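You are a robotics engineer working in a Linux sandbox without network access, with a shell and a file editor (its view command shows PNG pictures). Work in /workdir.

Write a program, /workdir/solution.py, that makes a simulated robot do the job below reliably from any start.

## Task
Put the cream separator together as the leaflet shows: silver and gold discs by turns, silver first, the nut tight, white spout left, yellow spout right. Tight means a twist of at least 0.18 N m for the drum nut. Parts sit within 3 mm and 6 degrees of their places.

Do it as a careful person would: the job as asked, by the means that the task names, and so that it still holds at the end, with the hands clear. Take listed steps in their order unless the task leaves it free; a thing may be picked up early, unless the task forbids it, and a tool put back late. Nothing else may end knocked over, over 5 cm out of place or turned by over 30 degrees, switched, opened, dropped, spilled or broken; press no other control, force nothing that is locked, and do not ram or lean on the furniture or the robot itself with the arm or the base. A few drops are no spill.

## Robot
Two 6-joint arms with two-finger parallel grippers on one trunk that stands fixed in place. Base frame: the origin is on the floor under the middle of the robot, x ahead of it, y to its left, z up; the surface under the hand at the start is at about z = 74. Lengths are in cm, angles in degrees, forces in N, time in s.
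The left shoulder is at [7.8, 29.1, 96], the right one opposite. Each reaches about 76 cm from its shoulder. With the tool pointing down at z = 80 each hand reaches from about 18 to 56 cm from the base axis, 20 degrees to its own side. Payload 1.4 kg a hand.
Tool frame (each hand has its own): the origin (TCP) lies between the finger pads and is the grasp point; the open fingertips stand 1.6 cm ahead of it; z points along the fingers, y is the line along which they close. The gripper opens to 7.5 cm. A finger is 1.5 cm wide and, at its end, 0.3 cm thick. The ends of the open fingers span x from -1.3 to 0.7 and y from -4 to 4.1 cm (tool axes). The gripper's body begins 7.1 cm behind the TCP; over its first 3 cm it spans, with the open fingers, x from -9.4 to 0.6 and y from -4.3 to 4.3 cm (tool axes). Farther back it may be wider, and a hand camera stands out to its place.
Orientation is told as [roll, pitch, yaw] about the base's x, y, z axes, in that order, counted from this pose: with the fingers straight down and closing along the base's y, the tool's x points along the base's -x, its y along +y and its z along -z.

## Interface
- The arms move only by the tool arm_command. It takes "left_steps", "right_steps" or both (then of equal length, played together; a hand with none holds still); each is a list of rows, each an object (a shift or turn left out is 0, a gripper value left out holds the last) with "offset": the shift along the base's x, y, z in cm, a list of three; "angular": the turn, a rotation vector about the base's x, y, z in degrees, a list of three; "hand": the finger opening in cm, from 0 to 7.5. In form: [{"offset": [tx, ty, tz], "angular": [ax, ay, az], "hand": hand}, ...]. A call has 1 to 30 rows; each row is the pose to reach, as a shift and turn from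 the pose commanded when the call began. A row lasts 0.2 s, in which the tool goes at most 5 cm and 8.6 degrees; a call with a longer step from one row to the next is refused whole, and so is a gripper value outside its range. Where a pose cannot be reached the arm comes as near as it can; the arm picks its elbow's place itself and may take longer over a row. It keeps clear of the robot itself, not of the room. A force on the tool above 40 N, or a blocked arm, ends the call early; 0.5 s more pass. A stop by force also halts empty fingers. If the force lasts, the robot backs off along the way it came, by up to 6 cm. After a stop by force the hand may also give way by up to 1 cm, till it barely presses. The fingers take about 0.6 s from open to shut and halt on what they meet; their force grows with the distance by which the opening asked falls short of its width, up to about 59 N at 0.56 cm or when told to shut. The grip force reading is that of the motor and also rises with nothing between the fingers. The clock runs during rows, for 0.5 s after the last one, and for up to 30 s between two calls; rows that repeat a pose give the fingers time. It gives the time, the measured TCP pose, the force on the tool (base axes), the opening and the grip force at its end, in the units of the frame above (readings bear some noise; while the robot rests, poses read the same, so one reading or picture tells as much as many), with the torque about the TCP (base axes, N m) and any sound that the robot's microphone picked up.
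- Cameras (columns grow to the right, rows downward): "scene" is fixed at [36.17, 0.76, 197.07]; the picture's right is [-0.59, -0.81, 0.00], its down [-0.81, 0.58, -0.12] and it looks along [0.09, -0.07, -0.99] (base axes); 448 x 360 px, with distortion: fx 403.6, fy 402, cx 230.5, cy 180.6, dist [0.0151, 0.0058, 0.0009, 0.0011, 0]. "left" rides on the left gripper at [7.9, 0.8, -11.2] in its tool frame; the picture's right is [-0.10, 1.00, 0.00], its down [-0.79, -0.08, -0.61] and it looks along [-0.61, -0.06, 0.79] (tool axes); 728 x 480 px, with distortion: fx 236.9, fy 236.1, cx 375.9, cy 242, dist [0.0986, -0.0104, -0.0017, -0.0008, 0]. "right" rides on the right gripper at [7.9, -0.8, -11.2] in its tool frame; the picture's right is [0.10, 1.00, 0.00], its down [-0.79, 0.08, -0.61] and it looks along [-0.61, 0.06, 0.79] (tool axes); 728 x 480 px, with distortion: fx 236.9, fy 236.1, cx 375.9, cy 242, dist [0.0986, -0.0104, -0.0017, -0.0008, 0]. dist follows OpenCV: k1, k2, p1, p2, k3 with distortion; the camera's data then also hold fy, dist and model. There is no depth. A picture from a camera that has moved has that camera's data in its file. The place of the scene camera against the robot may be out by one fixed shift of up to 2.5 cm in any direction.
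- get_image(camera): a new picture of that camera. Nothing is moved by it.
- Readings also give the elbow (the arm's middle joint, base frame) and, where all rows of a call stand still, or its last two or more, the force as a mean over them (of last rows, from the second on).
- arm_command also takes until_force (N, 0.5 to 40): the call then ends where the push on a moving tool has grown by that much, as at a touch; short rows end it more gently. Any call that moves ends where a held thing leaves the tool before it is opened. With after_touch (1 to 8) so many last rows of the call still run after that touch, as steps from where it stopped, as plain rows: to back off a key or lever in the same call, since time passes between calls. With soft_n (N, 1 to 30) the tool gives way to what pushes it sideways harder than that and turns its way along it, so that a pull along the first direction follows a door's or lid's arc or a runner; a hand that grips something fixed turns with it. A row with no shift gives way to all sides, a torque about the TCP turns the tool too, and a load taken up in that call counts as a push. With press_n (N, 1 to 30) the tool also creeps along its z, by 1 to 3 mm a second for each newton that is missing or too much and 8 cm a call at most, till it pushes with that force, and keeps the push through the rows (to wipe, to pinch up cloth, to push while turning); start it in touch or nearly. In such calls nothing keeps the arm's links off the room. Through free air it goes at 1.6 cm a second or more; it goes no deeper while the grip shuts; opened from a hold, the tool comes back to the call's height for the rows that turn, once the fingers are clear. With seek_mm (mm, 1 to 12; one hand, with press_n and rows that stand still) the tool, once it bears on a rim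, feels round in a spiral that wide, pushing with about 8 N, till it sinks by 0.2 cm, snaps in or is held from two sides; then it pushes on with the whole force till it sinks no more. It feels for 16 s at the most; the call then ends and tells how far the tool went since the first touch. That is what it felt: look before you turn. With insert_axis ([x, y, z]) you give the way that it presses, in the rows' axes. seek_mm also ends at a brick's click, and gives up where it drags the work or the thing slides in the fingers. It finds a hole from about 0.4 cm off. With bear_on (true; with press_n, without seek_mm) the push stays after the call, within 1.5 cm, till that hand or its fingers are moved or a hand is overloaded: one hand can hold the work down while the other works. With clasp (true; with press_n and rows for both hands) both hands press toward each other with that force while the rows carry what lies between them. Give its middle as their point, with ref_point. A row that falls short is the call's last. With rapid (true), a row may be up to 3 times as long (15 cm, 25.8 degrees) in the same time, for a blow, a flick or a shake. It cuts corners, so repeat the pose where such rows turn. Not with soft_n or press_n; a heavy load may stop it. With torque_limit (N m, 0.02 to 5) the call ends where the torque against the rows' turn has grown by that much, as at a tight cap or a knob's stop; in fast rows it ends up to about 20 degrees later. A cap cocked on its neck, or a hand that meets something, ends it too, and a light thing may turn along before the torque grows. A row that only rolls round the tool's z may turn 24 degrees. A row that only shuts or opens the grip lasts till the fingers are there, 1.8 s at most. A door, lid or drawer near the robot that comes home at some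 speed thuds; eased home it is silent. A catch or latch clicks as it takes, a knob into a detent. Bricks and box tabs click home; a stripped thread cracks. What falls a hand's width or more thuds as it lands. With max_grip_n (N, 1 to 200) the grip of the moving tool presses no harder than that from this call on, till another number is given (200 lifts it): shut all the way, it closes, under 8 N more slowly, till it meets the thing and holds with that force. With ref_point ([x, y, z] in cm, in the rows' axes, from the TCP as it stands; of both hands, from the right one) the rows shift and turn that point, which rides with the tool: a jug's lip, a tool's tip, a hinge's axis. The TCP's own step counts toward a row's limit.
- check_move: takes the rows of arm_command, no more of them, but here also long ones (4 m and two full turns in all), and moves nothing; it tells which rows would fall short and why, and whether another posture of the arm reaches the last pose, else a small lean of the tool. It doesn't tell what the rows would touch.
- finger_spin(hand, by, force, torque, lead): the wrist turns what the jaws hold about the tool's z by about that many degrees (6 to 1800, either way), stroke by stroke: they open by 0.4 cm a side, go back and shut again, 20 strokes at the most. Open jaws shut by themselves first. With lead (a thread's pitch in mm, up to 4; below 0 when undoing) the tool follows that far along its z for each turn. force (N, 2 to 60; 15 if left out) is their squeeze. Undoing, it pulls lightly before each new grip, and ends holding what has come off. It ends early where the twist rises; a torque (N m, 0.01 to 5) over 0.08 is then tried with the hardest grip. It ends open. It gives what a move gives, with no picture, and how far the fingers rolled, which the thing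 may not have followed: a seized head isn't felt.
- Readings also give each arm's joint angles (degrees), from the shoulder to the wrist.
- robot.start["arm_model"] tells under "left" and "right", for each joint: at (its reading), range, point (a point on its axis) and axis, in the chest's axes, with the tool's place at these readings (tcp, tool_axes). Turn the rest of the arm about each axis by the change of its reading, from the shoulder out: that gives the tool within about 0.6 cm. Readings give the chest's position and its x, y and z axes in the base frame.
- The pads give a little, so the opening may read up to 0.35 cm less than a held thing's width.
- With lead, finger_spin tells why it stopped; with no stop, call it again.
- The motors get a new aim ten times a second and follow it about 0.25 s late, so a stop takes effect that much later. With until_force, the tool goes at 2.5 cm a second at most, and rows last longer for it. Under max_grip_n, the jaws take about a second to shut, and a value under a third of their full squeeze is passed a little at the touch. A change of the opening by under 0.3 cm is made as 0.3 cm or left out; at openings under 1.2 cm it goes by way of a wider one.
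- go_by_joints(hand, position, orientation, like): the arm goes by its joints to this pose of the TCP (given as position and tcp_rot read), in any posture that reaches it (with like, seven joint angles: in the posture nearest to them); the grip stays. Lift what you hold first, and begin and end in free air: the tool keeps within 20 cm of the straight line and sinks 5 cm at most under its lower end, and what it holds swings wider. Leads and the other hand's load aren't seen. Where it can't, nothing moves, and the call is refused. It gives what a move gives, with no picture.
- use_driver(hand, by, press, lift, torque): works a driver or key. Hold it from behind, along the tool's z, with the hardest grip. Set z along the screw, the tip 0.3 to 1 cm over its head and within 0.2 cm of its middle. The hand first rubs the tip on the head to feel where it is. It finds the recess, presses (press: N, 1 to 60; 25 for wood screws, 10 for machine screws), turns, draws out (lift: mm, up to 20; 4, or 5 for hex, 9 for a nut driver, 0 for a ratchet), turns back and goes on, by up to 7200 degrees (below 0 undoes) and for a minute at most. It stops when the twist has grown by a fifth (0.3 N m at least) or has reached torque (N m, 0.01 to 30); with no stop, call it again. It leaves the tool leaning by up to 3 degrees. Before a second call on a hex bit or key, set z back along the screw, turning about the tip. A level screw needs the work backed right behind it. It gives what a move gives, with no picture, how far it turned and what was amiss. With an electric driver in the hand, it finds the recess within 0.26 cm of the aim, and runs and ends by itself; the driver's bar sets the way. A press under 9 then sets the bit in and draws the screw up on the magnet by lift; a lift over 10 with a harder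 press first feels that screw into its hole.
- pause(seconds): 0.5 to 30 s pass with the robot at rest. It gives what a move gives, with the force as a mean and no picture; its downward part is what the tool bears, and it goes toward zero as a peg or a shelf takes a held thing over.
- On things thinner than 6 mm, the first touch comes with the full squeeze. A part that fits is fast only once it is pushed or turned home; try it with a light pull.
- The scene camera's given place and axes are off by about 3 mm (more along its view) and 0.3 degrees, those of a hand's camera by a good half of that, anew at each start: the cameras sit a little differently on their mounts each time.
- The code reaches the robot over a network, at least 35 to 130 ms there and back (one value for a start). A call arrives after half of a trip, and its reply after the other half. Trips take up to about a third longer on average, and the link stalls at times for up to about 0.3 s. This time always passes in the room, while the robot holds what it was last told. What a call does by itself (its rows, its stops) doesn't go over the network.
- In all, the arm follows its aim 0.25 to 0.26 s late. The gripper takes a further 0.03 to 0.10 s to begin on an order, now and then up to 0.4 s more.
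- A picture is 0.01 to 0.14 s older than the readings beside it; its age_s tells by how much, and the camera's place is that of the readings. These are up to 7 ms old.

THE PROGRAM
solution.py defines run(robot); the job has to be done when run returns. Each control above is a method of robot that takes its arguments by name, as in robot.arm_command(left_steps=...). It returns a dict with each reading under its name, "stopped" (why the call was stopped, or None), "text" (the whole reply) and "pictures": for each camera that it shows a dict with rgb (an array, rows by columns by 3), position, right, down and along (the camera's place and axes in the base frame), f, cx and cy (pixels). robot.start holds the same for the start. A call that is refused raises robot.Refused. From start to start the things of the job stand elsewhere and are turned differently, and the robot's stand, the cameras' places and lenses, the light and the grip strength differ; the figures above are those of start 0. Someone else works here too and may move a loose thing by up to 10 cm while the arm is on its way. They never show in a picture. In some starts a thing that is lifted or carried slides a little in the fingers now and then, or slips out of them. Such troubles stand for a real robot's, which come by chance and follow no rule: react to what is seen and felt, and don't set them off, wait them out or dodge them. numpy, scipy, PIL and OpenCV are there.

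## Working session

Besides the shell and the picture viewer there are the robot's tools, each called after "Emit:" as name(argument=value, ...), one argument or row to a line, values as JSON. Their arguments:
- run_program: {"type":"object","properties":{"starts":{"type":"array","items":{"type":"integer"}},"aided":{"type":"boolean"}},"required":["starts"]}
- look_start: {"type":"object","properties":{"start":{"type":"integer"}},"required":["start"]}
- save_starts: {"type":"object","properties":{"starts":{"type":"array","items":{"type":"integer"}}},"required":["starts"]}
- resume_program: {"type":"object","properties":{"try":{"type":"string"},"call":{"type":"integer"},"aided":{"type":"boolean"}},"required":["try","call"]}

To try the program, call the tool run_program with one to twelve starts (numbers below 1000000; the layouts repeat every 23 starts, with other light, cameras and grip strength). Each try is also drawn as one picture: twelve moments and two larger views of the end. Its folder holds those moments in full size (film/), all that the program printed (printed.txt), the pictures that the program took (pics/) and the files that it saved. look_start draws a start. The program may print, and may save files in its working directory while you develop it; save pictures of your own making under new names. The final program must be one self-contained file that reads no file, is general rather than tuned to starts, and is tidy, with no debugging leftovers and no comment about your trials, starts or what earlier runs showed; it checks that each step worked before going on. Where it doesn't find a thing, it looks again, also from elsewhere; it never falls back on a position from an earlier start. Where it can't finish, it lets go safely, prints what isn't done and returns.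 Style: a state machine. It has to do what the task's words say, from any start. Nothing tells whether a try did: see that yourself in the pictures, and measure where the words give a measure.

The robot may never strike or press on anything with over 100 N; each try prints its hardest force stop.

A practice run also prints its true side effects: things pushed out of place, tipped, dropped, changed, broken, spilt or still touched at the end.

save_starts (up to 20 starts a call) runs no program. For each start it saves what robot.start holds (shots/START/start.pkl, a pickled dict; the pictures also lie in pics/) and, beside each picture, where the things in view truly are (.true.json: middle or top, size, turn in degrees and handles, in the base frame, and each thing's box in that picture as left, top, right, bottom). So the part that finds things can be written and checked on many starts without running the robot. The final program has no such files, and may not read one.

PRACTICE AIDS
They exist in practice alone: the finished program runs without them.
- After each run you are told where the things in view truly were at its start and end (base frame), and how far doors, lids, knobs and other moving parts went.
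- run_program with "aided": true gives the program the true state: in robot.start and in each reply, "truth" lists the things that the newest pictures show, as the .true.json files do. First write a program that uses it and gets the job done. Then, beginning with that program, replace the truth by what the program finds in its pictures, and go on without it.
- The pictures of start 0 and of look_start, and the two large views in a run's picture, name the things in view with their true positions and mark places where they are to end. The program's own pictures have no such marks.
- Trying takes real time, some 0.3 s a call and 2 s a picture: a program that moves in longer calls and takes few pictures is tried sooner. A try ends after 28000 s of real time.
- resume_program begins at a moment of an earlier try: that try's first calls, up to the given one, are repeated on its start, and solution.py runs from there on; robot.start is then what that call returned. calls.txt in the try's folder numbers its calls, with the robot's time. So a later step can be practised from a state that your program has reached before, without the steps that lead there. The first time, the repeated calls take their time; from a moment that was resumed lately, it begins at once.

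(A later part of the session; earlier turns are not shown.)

```bash
cd /workdir; sed -n 1,380p src/60_job.py
```

```text
# ---------------------------------------------------------------- the job

# Where each hand first looks from: the TCP, and the tool's lean, its swing from straight outward and its roll.
SURVEY = {
    "left": [((32, -6, 93), 5, 0, 60), ((42, -1, 93), 10, 30, 60), ((45, 11, 93), 5, -10, 90), ((50, 30, 93), 0, 20, 70),
             ((45, 29, 93), 0, 0, 50), ((32, 18, 93), 5, 10, 20), ((34, 29, 93), 0, 30, -20), ((42, 30, 93), -5, 30, -50),
             ((52, -5, 94), 25, 10, -120), ((51, 11, 93), 5, 0, -110), ((52, 42, 93), 10, 20, -120), ((47, 37, 93), -5, -40, -70)],
    "right": [((34, -50, 94), 0, 10, 20), ((35, -43, 95), 5, 30, -10), ((52, -50, 94), 20, -30, -40), ((57, -28, 94), 15, 0, -100),
              ((55, -39, 94), 10, -40, -70), ((55, -31, 94), 5, 0, -110), ((51, -21, 93), 0, -30, -80), ((55, -49, 95), 35, -20, 100),
              ((57, -58, 96), 30, 0, 110), ((50, -60, 94), 15, 20, 90), ((54, -39, 93), 5, 20, 90), ((49, -15, 93), 10, 10, 40)],
}
PATIENCE = 8        # how many troubles one step may bring before the job is given up


def aside(kind):
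    """The step of setting a part down on a free place. A disc is let go before the fingertips under it touch."""
    return Step(kind, 0, LIFT, drop=0.9 * (PINCHES[kind].tip < 0))


def proud(shape, pose, seat):
    """How far the highest side of a part's base stands over its seat."""
    return pose.p[2] - seat + min(shape.radius, 5.5) * np.hypot(*pose.axis[:2])


class Job:
    """The state machine. Each state is a method that returns the next one."""

    def __init__(self, robot):
        self.robot = robot
        self.arms = self.left, self.right = Arm(robot, "left"), Arm(robot, "right")
        self.arm = None             # the arm that is out; the other one is parked
        self.loose = []             # the parts on the table
        self.stack = []             # the stand and the parts on it
        self.holders = []           # the pegs that the parts came on
        self.spots = []             # flat places where parts have stood
        self.lost = []              # parts that are no longer where they were
        self.floor = None           # where the stand can be
        self.strokes = 0            # how often the stand was pulled
        self.plan = None            # the arm, the part and the grip of the next pick
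        self.step = None            # where the part is to go, over ...
        self.axis = None            # ... this pose of the stand or of a spot,
        self.turn = 0               # ... turned by so much
        self.misses = 0             # how often the part in the hand has missed its seat
        self.trim = np.zeros(3)     # how far beside the axis the hand aims
        self.twists = []            # the wrist's torque after each stroke in which the nut turned freely
        self.tight = False
        self.troubles = Counter()   # by the height of the stack
        self.state = self.survey

    def run(self):
        while self.state:
            try:
                self.state = self.state()
            except (Trouble, self.robot.Refused) as trouble:
                print(f"{self.state.__name__}: {trouble}")
                self.troubles[len(self.stack)] += 1
                self.state = self.recover if self.troubles[len(self.stack)] < PATIENCE + 6 else self.report

    # ---- getting about

    @property
    def stand(self):
        return self.stack[0]

    def things(self, *without):
        return [t for t in self.loose + self.stack if t not in without]

    def bodies(self, *without):
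        return [t.body for t in self.things(*without)] + self.holders

    def travel(self, arm, goal, hold=2):
        """Takes an arm to some readings; the other one makes room first."""
        if goal is None:
            raise NoWay(f"the {arm.hand} arm can't reach its goal")
        if self.arm not in (arm, None):
            self.park(self.arm)
        self.arm = arm
        if arm.adrift:
            arm.take_up()
        height = TALLEST + 3 if self.lost or not self.stack else 0
        stopped = arm.follow(plan_way(arm, goal, self.bodies(), height), 2.2 if arm.load else 3.0, hold=hold)
        if stopped:
            raise Trouble(f"the {arm.hand} arm was stopped on its way: {stopped}")

    def park(self, arm):
        self.arm = arm
        self.travel(arm, arm.joints(Pose((28, 44 * arm.side, 103), tool_axes(32 * arm.side, 10))), 0)
        self.arm = None

    def withdraw(self, arm):
        """Draws the open fingers back from what they held, the clearest way that the arm can go."""
        tool, bodies, options = arm.pose, self.bodies(), []
        inward = -level(arm.outward(tool.p))
        for way in (-tool.axis, UP, unit(UP + inward), unit(UP + 2 * inward)):
            goals = [arm.solve(tool.shifted(far * way), 2.5) for far in (1.5, 3, 5)]
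            if all(q is not None for q in goals):
                options.append((min(0.2, *(gap(arm.balls(q), bodies) for q in goals)) - 0.01 * len(options), way))
        if options:
            arm.move(tool.shifted(5 * max(options, key=lambda option: option[0])[1]), 1.2, hold=2)

    # ---- looking

    def view_of(self, arm, thing, **how):
        """A picture of a thing from a good place."""
        points = thing.pose(thing.shape.landmarks)
        self.travel(arm, plan_vantage(arm, points, self.bodies(), 13 + 1.3 * thing.shape.extent, **how), 3)
        return arm.look()

    def overview(self, arm):
        """Pictures of an arm's side of the table, from other places after each trouble."""
        count = sum(self.troubles.values())
        for place, tilt, swing, roll in SURVEY[arm.hand]:
            place = place + min(count, 1) * (3 * level(140 * count) + UP)
            goal = arm.solve(Pose(place, tool_axes(arm.outward(place) + swing, tilt + 5 * (count % 3), roll)))
            if goal is not None and gap(arm.balls(goal), self.bodies()) > 3:
                with suppress(NoWay):
                    self.travel(arm, goal, 3)
                    yield arm.look()

    def nearest_arm(self, thing):
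        return min(self.arms, key=lambda arm: np.linalg.norm(thing.pose.p - arm.points[0]))

    def relocate(self, thing, pose):
        """Notes a thing's new pose; the stand takes along what is on it."""
        change = pose * thing.pose.inverse()
        for part in self.stack if thing is self.stand else [thing]:
            part.pose = change * part.pose

    def measure(self, arm, thing, doubt, reach):
        """Measures a thing's place and turn anew from two sides. Returns whether it showed."""
        fits = []
        for swing in (-35, 35):
            with suppress(NoWay):
                fit = refit(self.view_of(arm, thing, swing=swing, rise=35), thing, self.things(), doubt, reach)
                fits += [fit] if fit else []
        if fits:
            seen = Thing(thing.kind, fuse(fits))
            if thing.shape.lines:
                find_turn([(fit.view, Pose(fit.pose.p, seen.pose.R)) for fit in fits], seen, self.things(thing))
                seen.pose = fuse([Fit(fit.view, [(thing.shape, Pose())], Pose(fit.pose.p, seen.pose.R), spread(0.3, 0.2, 0.3, 3),
                                      fit.hiders, True) for fit in fits])
            self.relocate(thing, seen.pose)
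        return bool(fits)

    def lose(self, thing, why):
        """Notes that a thing has to be looked for."""
        self.loose = [t for t in self.loose if t is not thing]
        self.stack = [t for t in self.stack if t is not thing or t.kind == "stand"]
        self.lost += [thing] * (thing not in self.lost)
        return Trouble(f"the {thing.kind} {why}")

    def sight_load(self, view):
        """Measures how the part sits in the hand."""
        arm, thing = view.arm, view.arm.load
        thing.pose = arm.pose * arm.hold
        fit = arm.holds() and refit_held(view, thing, self.stack)
        if not fit:
            raise Trouble(f"the {thing.kind} doesn't show in the hand")
        hold = arm.pose.inverse() * fit.pose
        note('  in hand', hold.p - arm.hold.p, np.degrees(turn_vector(hold.R @ arm.hold.R.T)), 'm %.2f w %.0f o %.2f' % (fit.match, fit.weight, arm.opening), level=1)
        thing.pose, arm.hold = fit.pose, hold

    def sight_stack(self, view, kinds, hiders=(), reach=0.0):
        """Where the stand is by the look of some parts of the stack, or None. The stack's parts are shifted there."""
        back = self.stand.pose.inverse()
        seen = [t for t in self.stack if t.kind in kinds]
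        hiders = [t.body for t in self.stack if t not in seen] + list(hiders)
        guesses = [self.stand.pose]
        for thing in seen if reach else ():
            others = hiders + [t.body for t in seen if t is not thing]
            guesses.append(self.stand.pose.shifted(align(view, *thing.body, reach, 0.5, others)[0].p - thing.pose.p))
        fit = max((Fit(view, [(t.shape, back * t.pose) for t in seen], guess, spread(0.5, 0.2, 0.3), hiders) for guess in guesses),
                  key=lambda f: f.match)
        note('  stack', fit.pose.p - self.stand.pose.p, 'lean %.1f m %.2f w %.0f' % (angle_between(UP, fit.pose.axis), fit.match, fit.weight), np.sqrt(np.diag(fit.doubt))[:3], level=1)
        if fit.match < 0.4:
            return None
        middle = seen[-1].pose(seen[-1].shape.middle)
        for thing in self.stack:
            thing.pose = thing.pose.shifted(((fit.pose * back)(middle) - middle) * [1, 1, 0])
        return fit.pose

    def sight_top(self, view, step):
        """The fit of the stack's newest part in a picture, and its pose from the stand."""
        thing = self.stack[-1]
        axis = self.sight_stack(view, step.bases) or self.stand.pose
        guess, hiders = axis * self.stand.pose.inverse() * thing.pose, [t.body for t in self.stack[:-1]]
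        fit = best_fit(view, thing.shape, turned_about(thing.shape, guess), spread(0.1, 0.4, 2, 4), hiders)
        if fit.match < 0.6:
            askew = best_fit(view, thing.shape, [guess], spread(0.5, 0.8, 8, 4), hiders, WIDE_BLURS)
            fit = askew if askew.match > fit.match + 0.08 else fit
        return fit, axis.inverse() * fit.pose

    # ---- states: finding the parts

    def survey(self):
        """Looks over the table, finds the parts and calibrates the arms on them."""
        views = []
        self.park(self.right)
        for arm in self.arms:
            if arm.opening < 7.3:
                arm.grip(7.5)
            views += self.overview(arm)
            arm.find_fingers([view for view in views if view.arm is arm])
        things = work_out(self.arms, views)
        self.stack = [t for t in things if t.kind == "stand"]
        self.loose = [t for t in things if t.kind != "stand"]
        if not self.stack:
            self.loose = []
            raise Trouble("the stand wasn't found")
        self.holders = [(HOLDERS[t.kind], Pose([*t.pose.p[:2], REST[t.kind]])) for t in self.loose if t.kind in HOLDERS]
        self.spots = [t.home for t in things if t.home and t.shape.radius > 2.8]
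        self.floor = Floor(views, self.stand)
        note('found', len(things), [(t.kind, t.pose.p.round(1).tolist(), round(angle_between(UP, t.pose.axis))) for t in things], level=1)
        return self.choose

    def search(self):
        """Looks for a part that is missing: round where it last was, then all over the table."""
        thing, views = self.lost[0], []
        known = self.loose if thing is self.stand else self.things()
        nearby = [(middle - 16, middle + 16) for middle in thing.pose.p[:2]]
        for pictures, area in ((self.views_round(thing), nearby), (itertools.chain(*map(self.overview, self.arms)), WORK_AREA)):
            views += pictures
            for found in find(views, thing.kind, known, resting_poses(thing.kind), area):
                note('refound', found.kind, found.pose.p, found.pose.axis, 'from', thing.pose.p)
                self.lost.remove(thing)
                if thing is not self.stand:
                    self.loose.append(thing)
                self.relocate(thing, Pose(found.pose.p, turn_onto(thing.pose.axis, found.pose.axis) @ thing.pose.R))
                if not self.measure(self.nearest_arm(thing), thing, spread(0.5, 0.5, 2), 0.8):
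                    raise self.lose(thing, "doesn't show from nearby")
                return self.choose
        self.lost.append(self.lost.pop(0))
        raise Trouble(f"the {thing.kind} wasn't found")

    def views_round(self, thing):
        """Pictures of the table round the place where a thing last was."""
        if thing.pose.p.any():
            arm = self.nearest_arm(thing)
            for way in range(0, 360, 90):
                middle = thing.pose.p + 6 * level(way + 30 * sum(self.troubles.values()))
                points = np.array([(*(middle + 8 * level(a))[:2], TRAY) for a in range(0, 360, 30)])
                with suppress(NoWay):
                    self.travel(arm, plan_vantage(arm, points, self.bodies(), 25, (-40, 40)[way // 180], 60, TALLEST), 3)
                    yield arm.look()

    def choose(self):
        """Decides what comes next, and how the part is to be gripped."""
        if self.troubles[len(self.stack)] >= PATIENCE or len(self.stack) > len(STEPS):
            return self.finish
        if self.lost:
            return self.search
        if not self.stack:
            return self.survey
        if self.floor:
            return self.move_stand
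        if self.stack[-1].kind == "nut" and not self.tight:
            return self.reach_nut
        step = STEPS[len(self.stack) - 1]
        parts = [t for t in self.loose if t.kind == step.kind]
        if not parts:
            self.lost.append(Thing(step.kind, Pose()))
            return self.search
        if any(self.plan_shift(*shut_in) for shut_in in self.shut_in_by(step)):
            return self.pick
        self.step, self.axis = step, self.stand.pose
        self.plan = self.plan_pick(parts, step, self.axis, self.bodies)
        if self.plan or any(self.plan_shift(thing, step, []) for thing in parts):
            return self.pick
        raise self.lose(parts[0], "can't be gripped where it was seen")

    def plan_pick(self, parts, step, axis, bodies_without):
        """The arm, the part and the grip with which to do a step, or None."""
        for arm, thing in sorted(itertools.product(self.arms, parts), key=lambda p: np.linalg.norm(p[1].pose.p - p[0].points[0])):
            grip = plan_grip(arm, thing, step, axis, bodies_without(thing))
            if grip:
                return arm, thing, grip
        return None

    def shut_in_by(self, step):
        """The parts near the stand that no hand could take after a step, each with its step and the bodies to come."""
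        for later in STEPS[len(self.stack):] if SHAPES[step.kind].radius > 5 else ():
            coming = [(SHAPES[s.kind], self.stand.pose * Pose(UP * s.seat, spin(s.turn or 0)))
                      for s in STEPS[len(self.stack) - 1:STEPS.index(later)] if s.kind != "float"]
            for thing in [t for t in self.loose if t.kind == later.kind and np.linalg.norm(t.pose.p - self.stand.pose.p) < 30]:
                gone = [t for t in self.loose if t.kind in [s.kind for s in STEPS[:STEPS.index(later)]]]
                if not self.plan_pick([thing], later, self.stand.pose, lambda t: self.bodies(t, *gone) + coming):
                    yield thing, later, coming

    def free_spots(self, thing):
        """The flat places where a part could stand well clear of the others, nearest first."""
        spots = [spot for spot in self.spots if gap(placed(thing.shape.balls, spot.shifted(UP)), self.bodies(thing), 0) > 1.0]
        return sorted(spots, key=lambda spot: np.linalg.norm(spot.p - thing.pose.p))

    def plan_shift(self, thing, step, coming):
        """Plans to move a part to a spot from which it can be taken for its step. Returns whether there is one."""
        for spot in self.free_spots(thing) if thing.kind not in HOLDERS else ():
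            if self.plan_pick([Thing(thing.kind, spot)], step, self.stand.pose, lambda _: self.bodies(thing) + coming):
                self.step, self.axis = aside(thing.kind), spot
                self.plan = self.plan_pick([thing], self.step, spot, self.bodies)
                if self.plan:
                    return True
        return False

    # ---- states: bringing the stand within reach

    def move_stand(self):
        """Pulls the stand by its rim toward the place that both hands reach, with the crank at the back."""
        stand, pinch, stroke = self.stand, PINCHES["stand"], None
        stand.pose = Pose(stand.pose.p, spin(stand.pose.yaw))
        self.strokes += 1
        there = np.linalg.norm(stand.pose.p[:2] - self.floor.goal) < 1.2 + 0.2 * self.strokes
        if not (there and abs(stand.pose.yaw) < 2 + 0.1 * self.strokes) and self.strokes < 16:
            self.floor.chart(self.bodies(stand))
            stroke = plan_stroke(self.arms, self.floor, stand, self.bodies(stand))
        if not stroke:
            note('stand at', stand.pose.p, stand.pose.yaw, 'goal', self.floor.goal, 'strokes', self.strokes - 1)
            self.floor = None
            return self.choose
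        arm, grip, poses = stroke
        note('stroke', arm.hand, stand.pose.p, stand.pose.yaw, '->', poses[-1].p, poses[-1].yaw, 'tilt', angle_between(-UP, grip.axis), level=1)
        self.reach_for(arm, stand, grip)
        arm.grip(0, pinch.force)
        self.drag(arm, poses)
        arm.grip(pinch.opening)
        self.withdraw(arm)
        if not self.measure(arm, stand, spread(1.5, 0.2, 0.5), 3.0):
            raise self.lose(stand, "isn't where it was pulled to")
        note('stand', stand.pose.p, stand.pose.yaw, level=1)
        return self.move_stand

    def drag(self, arm, poses):
        """Draws the pinched stand through some poses. The pull grows with the lag; it lifts a little and holds the stand upright."""
        hold, pull, lift = poses[0].inverse() * arm.pose, np.zeros(3), 6.0
        swing = wrap(poses[-1].yaw - poses[0].yaw)
        stride = int(np.clip(1.2 / np.linalg.norm((poses[1] * hold).p - (poses[0] * hold).p), 1, 4))
        tools = [pose * hold for pose in poses[::stride]]
        tools[-1] = poses[-1] * Pose(R=spin(np.sign(swing) * max(3.5 - abs(swing) / 12, 0))) * hold
        for i in range(1, len(tools) + 3):
            last = min(i, len(tools) - 1)
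            force = pull + 8 * unit(tools[last].p - tools[last - 1].p)
            if arm.follow(arm.line(tools[last])[-1:], 1.0, np.r_[force + lift * UP, cross(-3 * UP, force)]):
                break
            miss = (tools[last].p - arm.pose.p) * [1, 1, 0]
            note('  miss', tools[last].p - arm.pose.p, np.degrees(turn_vector(tools[last].R @ arm.pose.R.T)), 'F', arm.force, force, lift, arm.opening, level=1)
            moved = arm.pose * hold.inverse()
            upright = Pose(poses[0].p, spin(moved.yaw))
            self.stand.pose = upright.shifted((arm.pose.p - (upright * hold).p + 6 * (UP - moved.axis)) * [1, 1, 0])
            if i >= len(tools) - 1 and np.linalg.norm(miss) < 0.5:
                break
            pull += 3 * miss
            pull *= min(1, 13 / (np.linalg.norm(pull) + 1e-6))
            lift = np.clip(lift + 0.5 * (arm.force[2] + 5), 0, 20)
        arm.glide(self.stand.pose * hold, 0.6)
        note('by hand', self.stand.pose.p, self.stand.pose.yaw, level=1)

    # ---- states: moving a part

    def reach_for(self, arm, thing, grip):
        """Brings the open fingers round a thing, looking at it on the way."""
        self.travel(arm, arm.solve(backed(thing.pose * grip, BACK_OFF), 2.5))
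        arm.grip(thing.pinch.opening)
        for back, reach in ((2.8, 1.2), (0, 0)):
            fit = refit(arm.look(), thing, self.things(), spread(0.6, 0.15, 1.5, 2), reach, True)
            if not fit:
                raise self.lose(thing, "isn't where it was")
            note('  seen', thing.kind, fit.pose.p - thing.pose.p, 'm %.2f' % fit.match, 'lean %.1f' % angle_between(fit.pose.axis, UP), level=1)
            thing.pose = fit.pose
            if back:
                arm.settle(backed(thing.pose * grip, back), 0.15)
        stopped = arm.glide(thing.pose * grip, 0.8, until_force=14)
        miss = arm.pose.p - (thing.pose * grip).p
        note('  at grip', miss, stopped, level=1)
        if stopped or np.linalg.norm(miss) > 0.5:
            raise Trouble(f"the fingers didn't get round the {thing.kind}")
        if thing.lies_flat:
            arm.glide(arm.pose.shifted(-1.2 * UP), 0.2, until_force=5)

    def pick(self):
```

```bash
cd /workdir; sed -n 381,720p src/60_job.py; cat dev/rec.py
```

```text
        """Takes the part and lifts it."""
        arm, thing, grip = self.plan
        note('pick', thing.kind, arm.hand, thing.pose.p, 'tilt', angle_between(-UP, grip.axis), '' if self.step.bases else 'ASIDE', level=1)
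        pinch = thing.pinch
        thing.failures.append((thing.pose * grip).R)
        self.reach_for(arm, thing, grip)
        hold = arm.pose.inverse() * thing.pose
        arm.grip(0, pinch.force)
        note('  width', arm.opening, level=1)
        if not max(pinch.width - 0.45, 0.1) < arm.opening < pinch.width + (0.9 if pinch.offset else 0.25):
            raise Trouble(f"the fingers shut to {arm.opening:.1f} cm on the {thing.kind}")
        self.loose.remove(thing)
        arm.load, arm.hold, self.misses = thing, hold.shifted([0, grip.inverse().p[1] - hold.p[1], 0]), 0
        self.lift(arm)
        self.sight_load(arm.look())
        return self.carry

    def lift(self, arm):
        """Raises the part straight up, clear of the pegs or of the stack."""
        place = self.stand.pose.inverse()((arm.pose * arm.hold).p)
        clear = STEPS[len(self.stack) - 1].entry + HOVER if np.hypot(*place[:2]) < 4 else LIFT + max(REST[arm.load.kind], TRAY) - TABLE
        if place[2] < clear:
            arm.move(arm.pose.shifted((clear - place[2]) * UP), 0.7)
            arm.move(arm.pose.shifted(0.3 * UP), hold=2)

    def tool_for(self, height):
        """The tool's pose that holds the part on the axis at some height."""
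        return self.axis * Pose(self.trim + UP * height, spin(self.turn)) * self.arm.hold.inverse()

    def carry(self):
        """Brings the part over its place."""
        arm, step = self.arm, self.step
        if step.bases:
            self.axis = self.stand.pose
        setting = plan_setting(arm, step, arm.hold, self.axis, self.bodies())
        if not setting:
            raise Trouble(f"the {step.kind} can't be set down as it is held")
        self.turn, self.trim = setting[1], np.zeros(3)
        self.travel(arm, arm.solve(self.tool_for(step.entry + HOVER), 2.5))
        return self.line_up

    def sight(self, reach=0.0):
        """The pose of the part in the hand from the stack's axis, by one picture."""
        view = self.arm.look()
        self.sight_load(view)
        hiders = [self.arm.load.body]
        axis = self.sight_stack(view, self.step.bases, hiders, reach) or self.sight_stack(view, self.step.bases, hiders, 3.0)
        if not axis:
            raise self.lose(self.stand, "isn't where it was")
        self.axis = axis
        return axis.inverse() * self.arm.load.pose

    def aim(self, height, reach=0.0):
        """Corrects the hand until the part is seen on the stack's axis."""
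        for attempt in range(4):
            seen = self.sight(0.0 if attempt else reach)
            note('  lined', seen.p - UP * height, 'lean', angle_between(UP, seen.axis), level=1)
            self.arm.settle(self.tool_for(height), point=self.arm.hold.p)
            if np.hypot(*seen.p[:2]) < 0.3 and angle_between(UP, seen.axis) < 2.5:
                return

    def line_up(self):
        """Lines the part up over the stack; after misses, a little to one side."""
        if self.misses > 4:
            raise Trouble(f"the {self.step.kind} doesn't go onto its seat")
        self.trim = 0.15 * (self.misses > (0 if self.step.twist else 1)) * level(140 * self.misses)
        if self.step.bases:
            self.aim(self.step.entry + HOVER, 0.7)
        else:
            self.arm.settle(self.tool_for(self.step.entry + HOVER), point=self.arm.hold.p)
        return self.start_thread if self.step.twist else self.lower

    def descend(self, height, end, stride):
        """Lowers the part between two heights till it bears on something. Returns the height that it got to."""
        arm, reached = self.arm, height
        for height in np.linspace(height, end, int(np.ceil((height - end) / stride)) + 1)[1:]:
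            arm.move(self.tool_for(height), 0.5)
            reached = (self.axis.inverse() * arm.pose)(arm.hold.p)[2]
            note('  low %.2f' % height, (self.axis.inverse() * arm.pose)(arm.hold.p), arm.force, level=1)
            if arm.force[2] > 6 - WEIGHTS.get(self.step.kind, 0) / 2 or reached - height > 0.8:
                break
        return reached

    def lower(self):
        """Lowers the part onto its seat, and makes sure that it hasn't caught on the way."""
        step = self.step
        height, near = step.entry + HOVER, step.seat + (step.drop or 1.5)
        if step.drop or step.bases and height > near + 2:
            height = self.descend(height, near, 1.2)
            if height > near + 0.6:
                return self.missed
            if step.drop:
                return self.let_go
            self.aim(near)
        reached = self.descend(height, step.seat + (SLACK if step.play else -0.7), 0.45)
        note('  felt %.2f' % (reached - step.seat), level=1)
        return self.centre if step.bases else self.let_go if reached < 0.9 else self.missed

    def centre(self):
        """Looks whether the part is down; one with play is first brought to the middle of its seat."""
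        arm, step = self.arm, self.step
        for tries_left in reversed(range(4 if step.play else 1)):
            seen = self.sight()
            high, lean = proud(arm.load.shape, seen, step.seat), angle_between(UP, seen.axis)
            note('lowered', step.kind, seen.p - UP * step.seat, 'proud %.2f lean %.1f' % (high, lean), arm.force, level=1)
            if not tries_left or high > 1 or high < 0.35 and np.hypot(*seen.p[:2]) < 0.12 and lean < 1.5:
                break
            if tries_left < 3:
                self.trim -= 0.7 * seen.p * [1, 1, 0]
            arm.move(self.tool_for(step.seat + SLACK), 0.5, hold=1)
        return self.let_go if high < 0.45 and lean < 3 + 3 * (not step.play) else self.missed

    def missed(self):
        """Raises a part that has caught on a rim, to try again."""
        note('MISSED', self.step.kind, self.misses)
        self.misses += 1
        self.lift(self.arm)
        return self.line_up

    def start_thread(self):
        """Feels the nut onto the spindle and gives it its first twist."""
        arm, step = self.arm, self.step
        arm.move(self.tool_for(step.entry + 0.2), 0.5)
        sunk = arm.seek()
        felt = (self.axis.inverse() * arm.pose)(arm.hold.p)
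        note('  seek', sunk, felt, level=1)
        if not (0.3 < sunk < 0.9 and felt[2] < step.seat + 0.35 or felt[2] < step.seat + 0.05):
            return self.missed
        self.turn -= step.twist
        self.trim = felt * [1, 1, 0]
        arm.move(self.tool_for(felt[2] - 0.1), 1.0)
        return self.let_go

    def let_go(self):
        """Opens the fingers and draws the hand back."""
        arm, thing, step = self.arm, self.arm.load, self.step
        arm.follow([arm.q])
        thing.pose = (self.stand.pose if step.bases else self.axis) * Pose(UP * step.seat, spin(self.turn))
        arm.load = None
        (self.stack if step.bases else self.loose).append(thing)
        arm.grip(min(PINCHES[thing.kind].width + 1.2, 7.5))
        self.withdraw(arm)
        return self.check if step.bases else self.choose

    def check(self):
        """Looks whether the part sits where it belongs, from up to three places; if it doesn't, it is taken again."""
        arm, thing, step = self.arm, self.stack[-1], self.step
        good, bad = [], []
        for swing in (None, -30, 30):
            with suppress(NoWay):
                fit, seen = self.sight_top(arm.look() if swing is None else self.view_of(arm, thing, swing=swing), step)
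                off = 0 if step.turn is None else wrap(seen.yaw - step.turn, thing.shape.period)
                note('placed', thing.kind, seen.p - UP * step.seat, 'lean %.1f off %.1f m %.2f w %.0f' % (angle_between(UP, seen.axis), off, fit.match, fit.weight), level=1)
                sits = proud(thing.shape, seen, step.seat) < 0.4 and np.hypot(*seen.p[:2]) < 0.45 and angle_between(UP, seen.axis) < 5
                if fit.match > 0.45:
                    (good if sits and abs(off) < (3.5 if step.turn else 12) else bad).append(seen)
            if len(good) >= step.looks:
                break
        if len(good) >= step.looks or good and not bad:
            shift = np.mean([seen.p for seen in good], 0) * [0.8, 0.8, 0] * step.play
            thing.pose = self.stand.pose * Pose(shift + UP * step.seat, spin(good[-1].yaw))
            return self.choose
        if not bad:
            raise self.lose(thing, "doesn't show on the stack")
        thing.pose = self.stand.pose * bad[-1]
        self.loose.append(self.stack.pop())
        raise Trouble(f"the {thing.kind} doesn't sit right")

    # ---- states: screwing the nut down

    def nut_tool(self, azimuth, over=0.0):
        """The tool's pose for a grip on the nut."""
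        arm, tilt, _ = self.plan
        return self.axis * Pose(UP * (self.nut_height + over)) * grip_pose(PINCHES["nut"], azimuth, tilt, 1)

    @property
    def nut_height(self):
        return self.stack[-1].pose.p[2] - self.stand.pose.p[2]

    def sight_nut(self, reach=0.0):
        """Measures where the spindle is, and how far down the nut is on it."""
        view, nut = self.arm.look(), self.stack[-1]
        self.axis = self.sight_stack(view, ("hood",), reach=reach)
        if not self.axis:
            raise self.lose(self.stand, "isn't where it was")
        guess = self.axis * self.stand.pose.inverse() * nut.pose
        fit = Fit(view, [(nut.shape, Pose())], guess, spread(0.04, 0.3, 0.5), [t.body for t in self.stack[:-1]])
        if fit.match > 0.45:
            nut.pose = self.stand.pose * Pose(UP * max(self.axis.inverse()(fit.pose.p)[2], NUT_SEAT))
        note('  nut', self.axis.inverse()(fit.pose.p), fit.match, level=1)

    def reach_nut(self):
        """Brings the open fingers of the hand that can turn it best round the nut."""
        self.axis = self.stand.pose
        self.plan = plan_turning(self.arms, self.axis, self.bodies(self.stack[-1]))
        if not self.plan:
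            raise Trouble("no hand can turn the nut")
        arm, tilt, azimuths = self.plan
        note('turning', arm.hand, tilt, azimuths[0], azimuths[-1], level=1)
        self.travel(arm, arm.solve(self.nut_tool(azimuths[0], 2.5), 2.5))
        arm.grip(PINCHES["nut"].opening)
        self.sight_nut(0.8)
        arm.settle(self.nut_tool(azimuths[0], 1.6))
        return self.run_down

    def sweep(self, azimuths):
        """Turns the hand about the spindle."""
        tools = [self.nut_tool(azimuth) for azimuth in azimuths]
        stopped = self.arm.follow([q for a, b in zip([self.arm.pose] + tools, tools) for q in self.arm.line(b, a)[-1:]], 4.0, hold=1)
        if stopped:
            raise Trouble(f"the hand was stopped at the nut: {stopped}")

    def grip_nut(self, force):
        arm, _, azimuths = self.plan
        self.sight_nut()
        arm.settle(self.nut_tool(azimuths[0]))
        arm.grip(0, force)
        if abs(arm.opening - PINCHES["nut"].width + 0.05) > 0.3:
            raise Trouble(f"the fingers shut to {arm.opening:.1f} cm on the nut")

    def loose_nut(self):
        """Lets the nut go, and takes the hand back for the next stroke."""
        arm, _, azimuths = self.plan
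        arm.follow([arm.q])
        arm.grip(PINCHES["nut"].opening)
        self.sweep([a for a in azimuths[::-1] if wrap(a - (self.axis.inverse() * arm.pose).yaw + 180) > 0] or azimuths[:1])

    def run_down(self):
        """One stroke with a light grip, which slides on the nut once it bears on the hood."""
        arm, _, azimuths = self.plan
        if len(self.twists) * (azimuths[0] - azimuths[-1]) > 12 * 360:
            raise self.lose(self.stack[-1], "doesn't run down its thread")
        self.grip_nut(22)
        self.sweep(azimuths[1:])
        twist = arm.torque[2]
        note('  stroke', len(self.twists), 'T %.2f h %.2f' % (twist, self.nut_height), arm.force, arm.opening, level=1)
        bears = len(self.twists) > 1 and twist > np.median(self.twists) + 0.12
        self.twists.append(twist)
        self.loose_nut()
        return self.tighten if bears or self.nut_height < NUT_SEAT + 0.03 else self.run_down

    def tighten(self):
        """One stroke in small steps with the hardest grip, till the twist is well over what is asked."""
        arm, _, azimuths = self.plan
        self.grip_nut(200)
        azimuth, twist = azimuths[0], 0.0
        while azimuth > azimuths[-1] and twist < NUT_TORQUE:
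            azimuth -= 2 if twist > 0.1 else 5
            self.sweep([azimuth])
            twist = arm.torque[2] - np.median(self.twists)
            note('  tighten', azimuth, twist, arm.force, arm.opening, level=1)
        self.loose_nut()
        if twist < NUT_TORQUE:
            return self.run_down
        self.sight_nut()
        if self.nut_height > NUT_SEAT + 0.3:
            raise Trouble("the nut is stiff before it is down")
        note('tight', len(self.twists), 'strokes, free %.2f, twist %.2f, h %.2f' % (np.median(self.twists), twist, self.nut_height))
        self.tight = True
        self.withdraw(arm)
        return self.choose

    # ---- states: troubles and the end

    def recover(self):
        """After a trouble: sees to what the hand still holds, or else opens it and gets it clear."""
        arm, count = self.arm, self.troubles[len(self.stack)]
        if arm and arm.holds():
            if count < 3 and self.step.bases and self.misses < 5 and not self.lost:
                return self.try_again
            return self.put_aside if count < PATIENCE + 2 else self.set_down
        if arm and arm.load:
            arm.load.pose = arm.pose * arm.hold
            self.lost.append(arm.load)
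            arm.load = None
        if arm:
            arm.follow([arm.q])
            arm.grip(min(arm.opening + 1.5, 7.5))
            if gap(arm.balls(arm.q), self.bodies()) < 2.5:
                self.withdraw(arm)
        return self.choose

    def try_again(self):
        """Raises the part in the hand well clear, and looks how it is held before it is brought anew."""
        arm = self.arm
        self.lift(arm)
        with suppress(NoWay):
            arm.move(arm.pose.shifted(3 * UP), hold=2)
        self.sight_load(arm.look())
        return self.carry

    def put_aside(self):
        """Takes the part in the hand back to where it was found, or to a free place, to be gripped anew."""
        arm, thing = self.arm, self.arm.load
        self.lift(arm)
        self.step = aside(thing.kind)
        for self.axis in self.places_for(thing):
            if plan_setting(arm, self.step, arm.hold, self.axis, self.bodies()):
                self.misses = 0
                return self.carry
        return self.set_down

    def places_for(self, thing):
        """Where the part in the hand may be put down, the best first."""
        free = thing.home and not any(t.overlaps(thing.shape, thing.home) for t in self.things())
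        return [thing.home] * bool(free) + self.free_spots(thing)

    def set_down(self):
        """Takes the part over a free place at the lean at which it is held, lowers it till it touches, and lets it go."""
        arm, thing = self.arm, self.arm.load
        for spot, swing in itertools.product(self.places_for(thing), (0, -30, 30, -60, 60)):
            tool = arm.pose.turned(spin(arm.outward(spot.p) - arm.outward(arm.pose.p) + swing), arm.pose.p)
            skin = placed(thing.shape.balls, tool * arm.hold)
            tool = tool.shifted(spot.p - [*skin[:, :2].mean(0), skin[:, 2].min()])
            if ease(arm, [tool, tool.shifted((LIFT + 1) * UP)], arm.opening, []):
                with suppress(NoWay):
                    self.travel(arm, arm.solve(tool.shifted((LIFT + 1) * UP)))
                    break
        height = placed(thing.shape.balls, arm.pose * arm.hold)[:, 2].min() - TABLE
        arm.glide(arm.pose.shifted(-(height + 0.5) * UP), 0.5, until_force=7)
        thing.pose, arm.load = arm.pose * arm.hold, None
        self.lost.append(thing)
        return self.recover

    def finish(self):
        """Takes the hands clear."""
        if self.arm:
            self.park(self.arm)
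        return self.report

    def report(self):
        """Says what isn't done."""
        left = [step.kind for step in STEPS[max(len(self.stack) - 1, 0):]] + ["tightening the nut"] * (not self.tight)
        print("Not done: " + ", ".join(left) if left else "The cream separator is put together.")
        return None


def run(robot):
    Job(robot).run()


import pickle, time, os, sys, glob, traceback, types
np.set_printoptions(suppress=True, linewidth=200, precision=2)
LOG=open('log.txt','w')
def note(*a,level=0):
    s=' '.join('%.2f'%x if isinstance(x,float) else str(x) for x in a)
    LOG.write('%d %s\n'%(len(REC.log)+REC.base,s));LOG.flush()
    if level==0: print(s)
class Rec:
    """dev only: records calls and pictures"""
    def __init__(s, robot):
        s.r=robot; s.start=robot.start; s.Refused=robot.Refused; s.log=[]; s.pics=[]; s.last=robot.start; s.base=0
    def __getattr__(s, name):
        def f(**k):
            r=getattr(s.r,name)(**k)
            if 'left_position' in r: s.last=r
            s.log.append((name,k,{a:b for a,b in r.items() if a!='pictures'}))
            if name=='get_image': s.pics.append(dict(cam=k['camera'],pic=r['pictures'][k['camera']],truth=r.get('truth'),call=len(s.log)+s.base,read={a:b for a,b in s.last.items() if a not in('pictures','truth')}))
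            return r
        return f
    def save(s, **more):
        pickle.dump(dict(log=s.log,pics=s.pics,start=s.start,**more),open('data.pkl','wb'))
class Pk(pickle.Pickler):
    def persistent_id(s,o):
        if o is REC: return 'robot'
        if isinstance(o,type) and o.__name__ in CLASSES: return 'c:'+o.__name__
        if isinstance(o,Shape):
            for k,v in SHAPES.items():
                if v is o: return 's:'+k
            for k,v in HOLDERS.items():
                if v is o: return 'h:'+k
class Upk(pickle.Unpickler):
    def persistent_load(s,i):
        return REC if i=='robot' else globals()[i[2:]] if i[0]=='c' else (SHAPES if i[0]=='s' else HOLDERS)[i[2:]]
CLASSES=('Job','Arm','Thing','Pose','View','Floor','Fit','Trace','Sighting','Step','Pinch')
_look=Arm.look
def look(self):
    v=_look(self);p=REC.pics[-1];p.update(pose=(v.pose.p,v.pose.R),tool=(self.pose.p,self.pose.R),opening=self.opening,state=JOB.state.__name__,n=len(JOB.stack),
        things=[(t.kind,t.pose.p,t.pose.R) for t in JOB.things()],held=self.load and (self.load.kind,self.hold.p,self.hold.R));v.index=len(REC.pics)-1
    return v
Arm.look=look
_fit=Fit.__init__
def fitinit(self,view,group,*a,**k):
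    _fit(self,view,group,*a,**k)
    if hasattr(view,'index') and JOB.state.__name__!='survey': REC.pics[view.index].setdefault('fits',[]).append((round(self.match,2),np.vstack([t.pixels for t in self.traces]).astype(np.float32)))
Fit.__init__=fitinit
_send=Arm.send
LAG=[]
def send(self,path,*a,**k):
    r=_send(self,path,*a,**k)
    if self.load and not r and JOB.state.__name__ in('carry','line_up'):
        tool,pts,ax=self.chain(self.q);LAG.append((self.load.kind,np.cross(ax,(tool*self.hold)(self.load.shape.middle)-pts)[:,2]/100/STIFFNESS,self.sent-self.q))
    return r
Arm.send=send
RESUME=None;STOP=None;HOOK=None
def run(robot):
    global REC,JOB
    REC=Rec(robot)
    if RESUME:
        f=glob.glob('/workdir/runs/%s*/ck_%d.pkl'%RESUME)[0];JOB=Upk(open(f,'rb')).load();REC.base=RESUME[1]
    else: JOB=Job(REC)
    job=JOB
    if HOOK: HOOK(job)
    _set=Job.__setattr__
    def setter(self,k,v):
        _set(self,k,v)
        if k=='state' and v:
            n=len(REC.log)+REC.base;Pk(open('ck_%d.pkl'%n,'wb')).dump(self);note('STATE',v.__name__,len(self.stack),'pic',len(REC.pics),level=1)
            if STOP and STOP(self): _set(self,k,None)
    Job.__setattr__=setter
    try: job.run()
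    except Exception: print(traceback.format_exc()[-900:])
    REC.save(lag=LAG);print('calls',len(REC.log),'pics',len(REC.pics),'cpu %.0f'%time.process_time())
```

```bash
cd /workdir; cat dev/lib.py dev/pic.py dev/ed.py; cat tmp/r1.py; ls runs/042_start36 | head -20; grep -n "bowl" runs/042_start36/log.txt | head -30
```

```text
import pickle,json,sys,glob,time,os
for f in sorted(glob.glob('/workdir/src/*.py')): exec(compile(open(f).read(),f,'exec'))
np.set_printoptions(suppress=True,linewidth=200,precision=2)
NAMES={'cream separator stand':'stand','drum foot':'foot','silver cone disc':'silver','gold cone disc':'gold','blue neck disc':'neck','drum hood':'hood','white milk spout':'white','yellow cream spout':'yellow','float chamber':'chamber'}
def conv(t):
    k=NAMES[t['name']];p=np.array(t['centre'],float);p[2]=t['foot_top_z'][0];y=t['yaw']
    if k=='white': y+=180
    if k=='stand': y+=90
    if k in('white','yellow'): p-=3.85*level(y)
    if k=='stand': p-=3.0*level(y)
    return [k,Pose(p,spin(y)),t]
def truth(s):
    T={}
    for c in ['scene','left','right']:
        for t in json.load(open(f'/workdir/shots/{s}/pics/000_{c}.true.json'))['things']: T[tuple(t['centre'])]=t
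    return [conv(t) for t in T.values()]
def loadviews(run):
    d=pickle.load(open(run+'/data.pkl','rb'));V=[]
    for p in d['pics']:
        h=p['cam'];v=View(p['pic'],h if h!='scene' else None,p['read'].get(h+'_grip_width'));v.hand=h;v.read=p['read'];v.given=v.pose;V.append(v)
    return V,d
def aimed(v,X,rad,S,traces=(),gam=0.7):
    C=v.pose.p;d=np.array(X)-C;D=np.linalg.norm(d);z=d/D
    x=unit(np.cross(z,UP));y=np.cross(z,x)
    g=(np.arange(S)-S/2+.5)/(S/2)*rad/D;a,b=np.meshgrid(g,g)
    m=v.project(C+z+a[...,None]*x+b[...,None]*y).astype(np.float32)
    im=cv2.remap(v.rgb[:,:,::-1].copy(),m,None,cv2.INTER_CUBIC);im=(255*(im/255.)**gam).astype(np.uint8)
    for P in traces:
        c=(P-C)@np.array([x,y,z]).T;uv=c[:,:2]/c[:,2:]*D/rad*S/2+S/2-.5
        for u in uv: cv2.circle(im,(int(u[0]*8),int(u[1]*8)),7,(255,0,255),-1,cv2.LINE_AA,3)
    return im
def sheet(ims,cols=4,name='/workdir/tmp/a.png'):
    ims=list(ims);cols=min(cols,len(ims))
    while len(ims)%cols: ims.append(ims[0]*0)
    cv2.imwrite(name,np.vstack([np.hstack(ims[i:i+cols]) for i in range(0,len(ims),cols)]))
def label(im,t): cv2.putText(im,str(t),(4,16),0,0.5,(0,255,0),2);return im
def replay(run,n=None):
    d=pickle.load(open(run+'/data.pkl','rb'))
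    class R: start=d['start']
    arms={h:Arm(R,h) for h in('left','right')};V=[]
    for p in d['pics'][:n]:
        if p['cam']=='scene': V.append(View(p['pic']));continue
        a=arms[p['cam']];R.get_image=staticmethod(lambda camera:{'pictures':{camera:p['pic']}});a.opening=p['read'][a.hand+'_grip_width'];a.q=a.joints(a.read_pose(p['read']));V.append(a.look());V[-1].read=p['read'];V[-1].truth=p['truth']
    return list(arms.values()),V,d
_src=open('/workdir/src/40_survey.py').read()
_c=_src[_src.index('def calibrate'):_src.index('def refit')].replace('def calibrate','def anchored').replace("            add(columns_of[thing], np.eye(6)","""            if hasattr(thing,'true'):
                off[:2]=(thing.pose.p-thing.true.p)[:2];firm[:2]=.06**-2
                if thing.kind not in('gold','silver','hood','stand','foot'): firm[:3]=[10,10,1]
            elif thing.kind in('bowl','plug'): firm[2]=1
            add(columns_of[thing], np.eye(6)""")
exec(_c)
def attach(T,G):
    for t in T:
        g=min([g for g in G if g[0]==t.kind],key=lambda g:np.linalg.norm(g[1].p-t.pose.p),default=None)
        if g and np.linalg.norm(g[1].p-t.pose.p)<3 and angle_between(UP,t.pose.axis)<3: t.true=g[1]
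def geofit(items,shape,fixed=(),blur=1.,free=0.):
    # items (view,pose,hiders); ties equal coordinates; per-item free shift with sd `free`
    pr=shape.profile;idx={};M=np.array([[idx.setdefault(('r',r),len(idx)),idx.setdefault(('z',z),len(idx))] for r,z,w in pr]);keys=list(idx);n=len(keys)
    H=np.diag([1e8 if k[1]==0 or k in fixed else 100. for k in keys]);g=np.zeros(n);ms=[]
    for v,P,hd in items:
        t=Trace(v,shape,P,2.5*blur+.5,hd)
        if len(t.weights)<15: continue
        ms.append(t.hits()/t.weights.sum())
        G=np.zeros((len(t.weights),n));i0=np.floor(t.places).astype(int);u=t.places-i0;i1=(i0+1)%len(M)
        rad=unit(P.inverse()(t.points)*[1,1,0])@P.R.T;jr=(rad*t.slope).sum(1);jz=t.slope@P.axis;ar=np.arange(len(u))
        for ii,ww in((i0,1-u),(i1,u)): np.add.at(G,(ar,M[ii,0]),ww*jr);np.add.at(G,(ar,M[ii,1]),ww*jz)
        m,w=t.pull(np.zeros(len(u)),blur);w=w/np.maximum(t.weights,.05)*(t.weights>0)/blur**2;J=np.c_[G,t.slope];A=J.T@(J*w[:,None]);b=J.T@(w*m)
        K=A[:n,n:]@np.linalg.inv(A[n:,n:]+np.eye(3)/max(free,1e-4)**2);H+=A[:n,:n]-K@A[n:,:n];g+=b[:n]-K@b[n:]
    x=np.linalg.solve(H,g);pr=pr.copy();pr[:,:2]+=x[M];return Shape(pr,shape.colour),np.mean(ms)
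def evidence(items,shape,px=45,pad=.5,zmin=-.7):
    r=np.arange(0.2,shape.radius+pad,1/px);z=np.arange(shape.height+pad,zmin,-1/px);r,z=np.meshgrid(r,z)
    acc=np.zeros(r.shape);cnt=np.zeros(r.shape)+3
    for v,P,*_ in items:
        gx,gy=(cv2.Sobel(v.tone,cv2.CV_32F,*d,scale=1.5/8) for d in((1,0),(0,1)))
        T=np.dstack([(gx*gx).sum(2),(gx*gy).sum(2),(gy*gy).sum(2)])/((v.tone[...,0]+.3)**2)[...,None]
        wv=(15/np.linalg.norm(v.pose.p-P.p))**2
        for a in np.random.rand()+np.arange(0,6.28,.2):
            c,s=np.cos(a),np.sin(a);X=P(np.dstack([r*c,r*s,z])[::3,::3]);uv=v.project(X)
            t=v.project(X+P.R@[-.02*s,.02*c,0])-uv;t/=np.linalg.norm(t,axis=2,keepdims=True)+1e-9
            ok=v.sees(uv)
            if ok.mean()<.8: continue
            big=lambda m:cv2.warpAffine(m.astype(np.float32),np.array([[3,0,0],[0,3,0.]]),r.shape[::-1],borderMode=cv2.BORDER_REPLICATE)
            uv=big(uv);t=big(t);S=v.lookup(T,uv)
            gn=S[...,0]*t[...,1]**2-2*S[...,1]*t[...,0]*t[...,1]+S[...,2]*t[...,0]**2
            e=np.minimum(np.sqrt(np.maximum(2*gn-S[...,0]-S[...,2],0)),.25);ok=big(ok)
            acc+=wv*e*ok;cnt+=wv*ok
    e=(acc/cnt).astype(np.float32);e=e-0.7*cv2.GaussianBlur(e,(0,0),px/5);im=cv2.cvtColor((255*np.clip(e/e.max(),0,1)**.8).astype(np.uint8),cv2.COLOR_GRAY2BGR)
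    f=lambda a,b:(int(round((a-.2)*px)),int(round((shape.height+pad-b)*px)))
    for a in np.arange(1,shape.radius+pad):
        for b in np.arange(0,shape.height+pad): cv2.circle(im,f(a,b),1,(0,200,0),-1)
    for a,b,w in shape.profile: cv2.circle(im,f(a,b),2,(255,0,255) if w else (255,128,0),-1)
    return im
def padcat(ims):
    H=max(i.shape[0] for i in ims);return np.hstack([np.pad(i,((H-i.shape[0],0),(0,4),(0,0)),constant_values=60) for i in ims])
def rows(R,name='/workdir/tmp/a.png'):
    W=max(r.shape[1] for r in R);cv2.imwrite(name,np.vstack([np.pad(r,((0,0),(0,W-r.shape[1]),(0,0))) for r in R]))
def strip(V):
    for v in V:
        for k in('hues','grain'): v.__dict__.pop(k,None)
        v.likenesses={}
NAMES.update({'drum nut':'nut','red float':'float','milk tank':'bowl','milk stopper':'plug'})
def tthings(T):
    T=T['things'] if isinstance(T,dict) else T
    return [t for t in T or [] if t['name'] in NAMES]
def tbase(t,axis=UP):
    k=NAMES[t['name']];y=t['yaw']+{'white':180,'stand':90}.get(k,0);R=turn_onto(UP,axis)@spin(y)
    c=np.array(t['centre'],float)
    if t['tilt']==0: c[2]=(c[2]+np.mean(t['foot_top_z'])*2)/3
    return k,Pose(c-R@[{'white':3.85,'yellow':3.85,'stand':3.0}.get(k,0),0,t['size'][2]/2],R)
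def closeups(*a): return list(stream(*a))
def stream(runs,states=None):
    for r in runs:
      for f in sorted(glob.glob(f'/workdir/runs/{r}*/data.pkl')):
        d=pickle.load(open(f,'rb'))
        for i,p in enumerate(d['pics']):
            if 'pose' not in p or p['state']=='survey' or (states and p['state'] not in states): continue
            v=View(p['pic'],p['cam'],p['opening']);v.pose=Pose(*p['pose']);v.p=p;v.name=f.split('/')[3][:3]+f.split('/')[3][9:]+':%d'%i;yield v
def load_ck(run,n):
    class U(pickle.Unpickler):
        def persistent_load(s,i): return None if i=='robot' else globals()[i[2:]] if i[0]=='c' else (SHAPES if i[0]=='s' else HOLDERS)[i[2:]]
    return U(open(glob.glob(f'/workdir/runs/{run}*/ck_{n}.pkl')[0],'rb')).load()
def note(*a,level=0): print(*['%.2f'%x if isinstance(x,float) else x for x in a])
import sys,pickle,cv2,numpy as np,glob
# pic.py run idx,.. [scale cols x0,y0,x1,y1] : pictures with fitted traces
d=pickle.load(open(glob.glob('/workdir/runs/'+sys.argv[1]+'*/data.pkl')[0],'rb'))
A=sys.argv+[None]*5
idx=[int(x) for x in A[2].split(',')];sc=float(A[3] or 1);cols=int(A[4] or 2);box=[int(x) for x in (A[5] or '0,0,728,330').split(',')]
ims=[]
for i in idx:
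    p=d['pics'][i];im=p['pic']['rgb'][:,:,::-1]
    if im.shape[1]!=728: im=np.pad(im,((0,120),(0,280),(0,0)))
    im=cv2.resize((255*(im[box[1]:box[3],box[0]:box[2]]/255.)**.8).astype(np.uint8),None,fx=sc,fy=sc,interpolation=cv2.INTER_CUBIC)
    F=p.get('fits',[]) if not A[6] else []
    for (m,px),c in zip(F[-3:],[(255,0,255),(0,255,0),(255,255,0)]):
        for u in (px-box[:2]+.5)*sc-.5: cv2.circle(im,(int(u[0]*8),int(u[1]*8)),7,c,-1,cv2.LINE_AA,3)
    cv2.putText(im,'%d %s %s'%(i,p.get('state',''),[float(f[0]) for f in F[-3:]]),(5,16),0,0.5,(0,255,0),2);ims.append(im)
while len(ims)%cols: ims.append(ims[0]*0)
cv2.imwrite('/workdir/tmp/a.png',np.vstack([np.hstack(ims[i:i+cols]) for i in range(0,len(ims),cols)]))
def sub(path,*pairs):
    path='/workdir/src/'+path;s=open(path).read()
    for a,b in zip(pairs[::2],pairs[1::2]):
        assert s.count(a)==1,(s.count(a),a)
        s=s.replace(a,b)
    open(path,'w').write(s)
def between(path,a,b,new):
    path='/workdir/src/'+path;s=open(path).read();i=s.index(a);j=s.index(b,i+1) if b else len(s)
    open(path,'w').write(s[:i]+new+s[j:])
exec(open('/workdir/dev/lib.py').read())
run,h,a,b=sys.argv[1],sys.argv[2],int(sys.argv[3]),int(sys.argv[4])
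d=pickle.load(open(glob.glob('runs/'+run+'/data.pkl')[0],'rb'))
for i in range(a,b+1):
    n,k,r=d['log'][i-1]
    if n=='get_image': print(i,'pic');continue
    print(i,n[:4],len(k.get(h+'_steps',[])),{x:y for x,y in k.items() if 'steps' not in x and n=='arm_command'},'t',r['time'],'p',r[h+'_position'],'w',r[h+'_grip_width'],'gf',r[h+'_gripper_force'],'F',r[h+'_ft_force'],(r.get('stopped') or '')[:70],[ (x,r[x]) for x in r if 'sound' in x or 'hear' in x])
calls.txt
ck_109.pkl
ck_130.pkl
ck_150.pkl
ck_170.pkl
ck_190.pkl
ck_201.pkl
ck_202.pkl
ck_207.pkl
ck_214.pkl
ck_215.pkl
ck_218.pkl
ck_219.pkl
ck_229.pkl
ck_231.pkl
ck_237.pkl
ck_244.pkl
ck_247.pkl
ck_248.pkl
ck_259.pkl
1:51 found 20 [('stand', [52.0, -4.1, 74.0], 0), ('yellow', [49.5, -29.4, 74.8], 0), ('neck', [31.7, 24.4, 74.7], 12), ('chamber', [71.4, -38.6, 74.4], 9), ('float', [36.5, -27.6, 74.8], 0), ('gold', [46.1, 25.2, 76.1], 0), ('gold', [37.5, 42.8, 76.2], 0), ('silver', [54.8, 25.2, 76.1], 0), ('gold', [46.2, 42.7, 76.1], 0), ('silver', [46.2, 34.0, 76.1], 0), ('gold', [54.9, 33.9, 76.1], 0), ('silver', [62.8, 14.5, 76.0], 0), ('silver', [55.0, 42.6, 76.1], 0), ('silver', [62.9, 23.5, 76.0], 0), ('bowl', [63.5, -57.6, 74.8], 0), ('white', [39.9, -50.8, 74.9], 1), ('foot', [41.9, 14.6, 74.8], 0), ('hood', [53.2, 11.0, 74.7], 0), ('nut', [37.4, 34.0, 74.8], 0), ('plug', [38.0, -35.6, 74.8], 0)]
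712:870 pick bowl right [ 63.52 -57.62  74.77] tilt 50.00 
713:874   seen bowl [-0.07  0.14 -0.08] m 0.62 lean 0.4
714:878   seen bowl [-0.04 -0.1  -0.01] m 0.57 lean 0.4
746:912 pick bowl right [ 63.52 -57.62  74.77] tilt 45.00 
747:915   seen bowl [ 1.1  -0.24 -0.14] m 0.62 lean 0.1
748:917   seen bowl [ 0.    0.23 -0.02] m 0.63 lean 0.1
756:934 refound bowl [ 71.96 -52.93  74.45] [ 0.12 -0.01  0.99] from [ 67.69 -48.1   84.2 ]
761:948 refound bowl [ 71.68 -53.    74.67] [0.13 0.01 0.99] from [ 71.89 -52.87  74.55]
766:962 refound bowl [ 71.77 -53.13  74.63] [0.13 0.01 0.99] from [ 71.89 -52.92  74.54]
771:976 refound bowl [ 71.83 -52.9   74.62] [0.13 0.01 0.99] from [ 71.89 -52.97  74.57]
```

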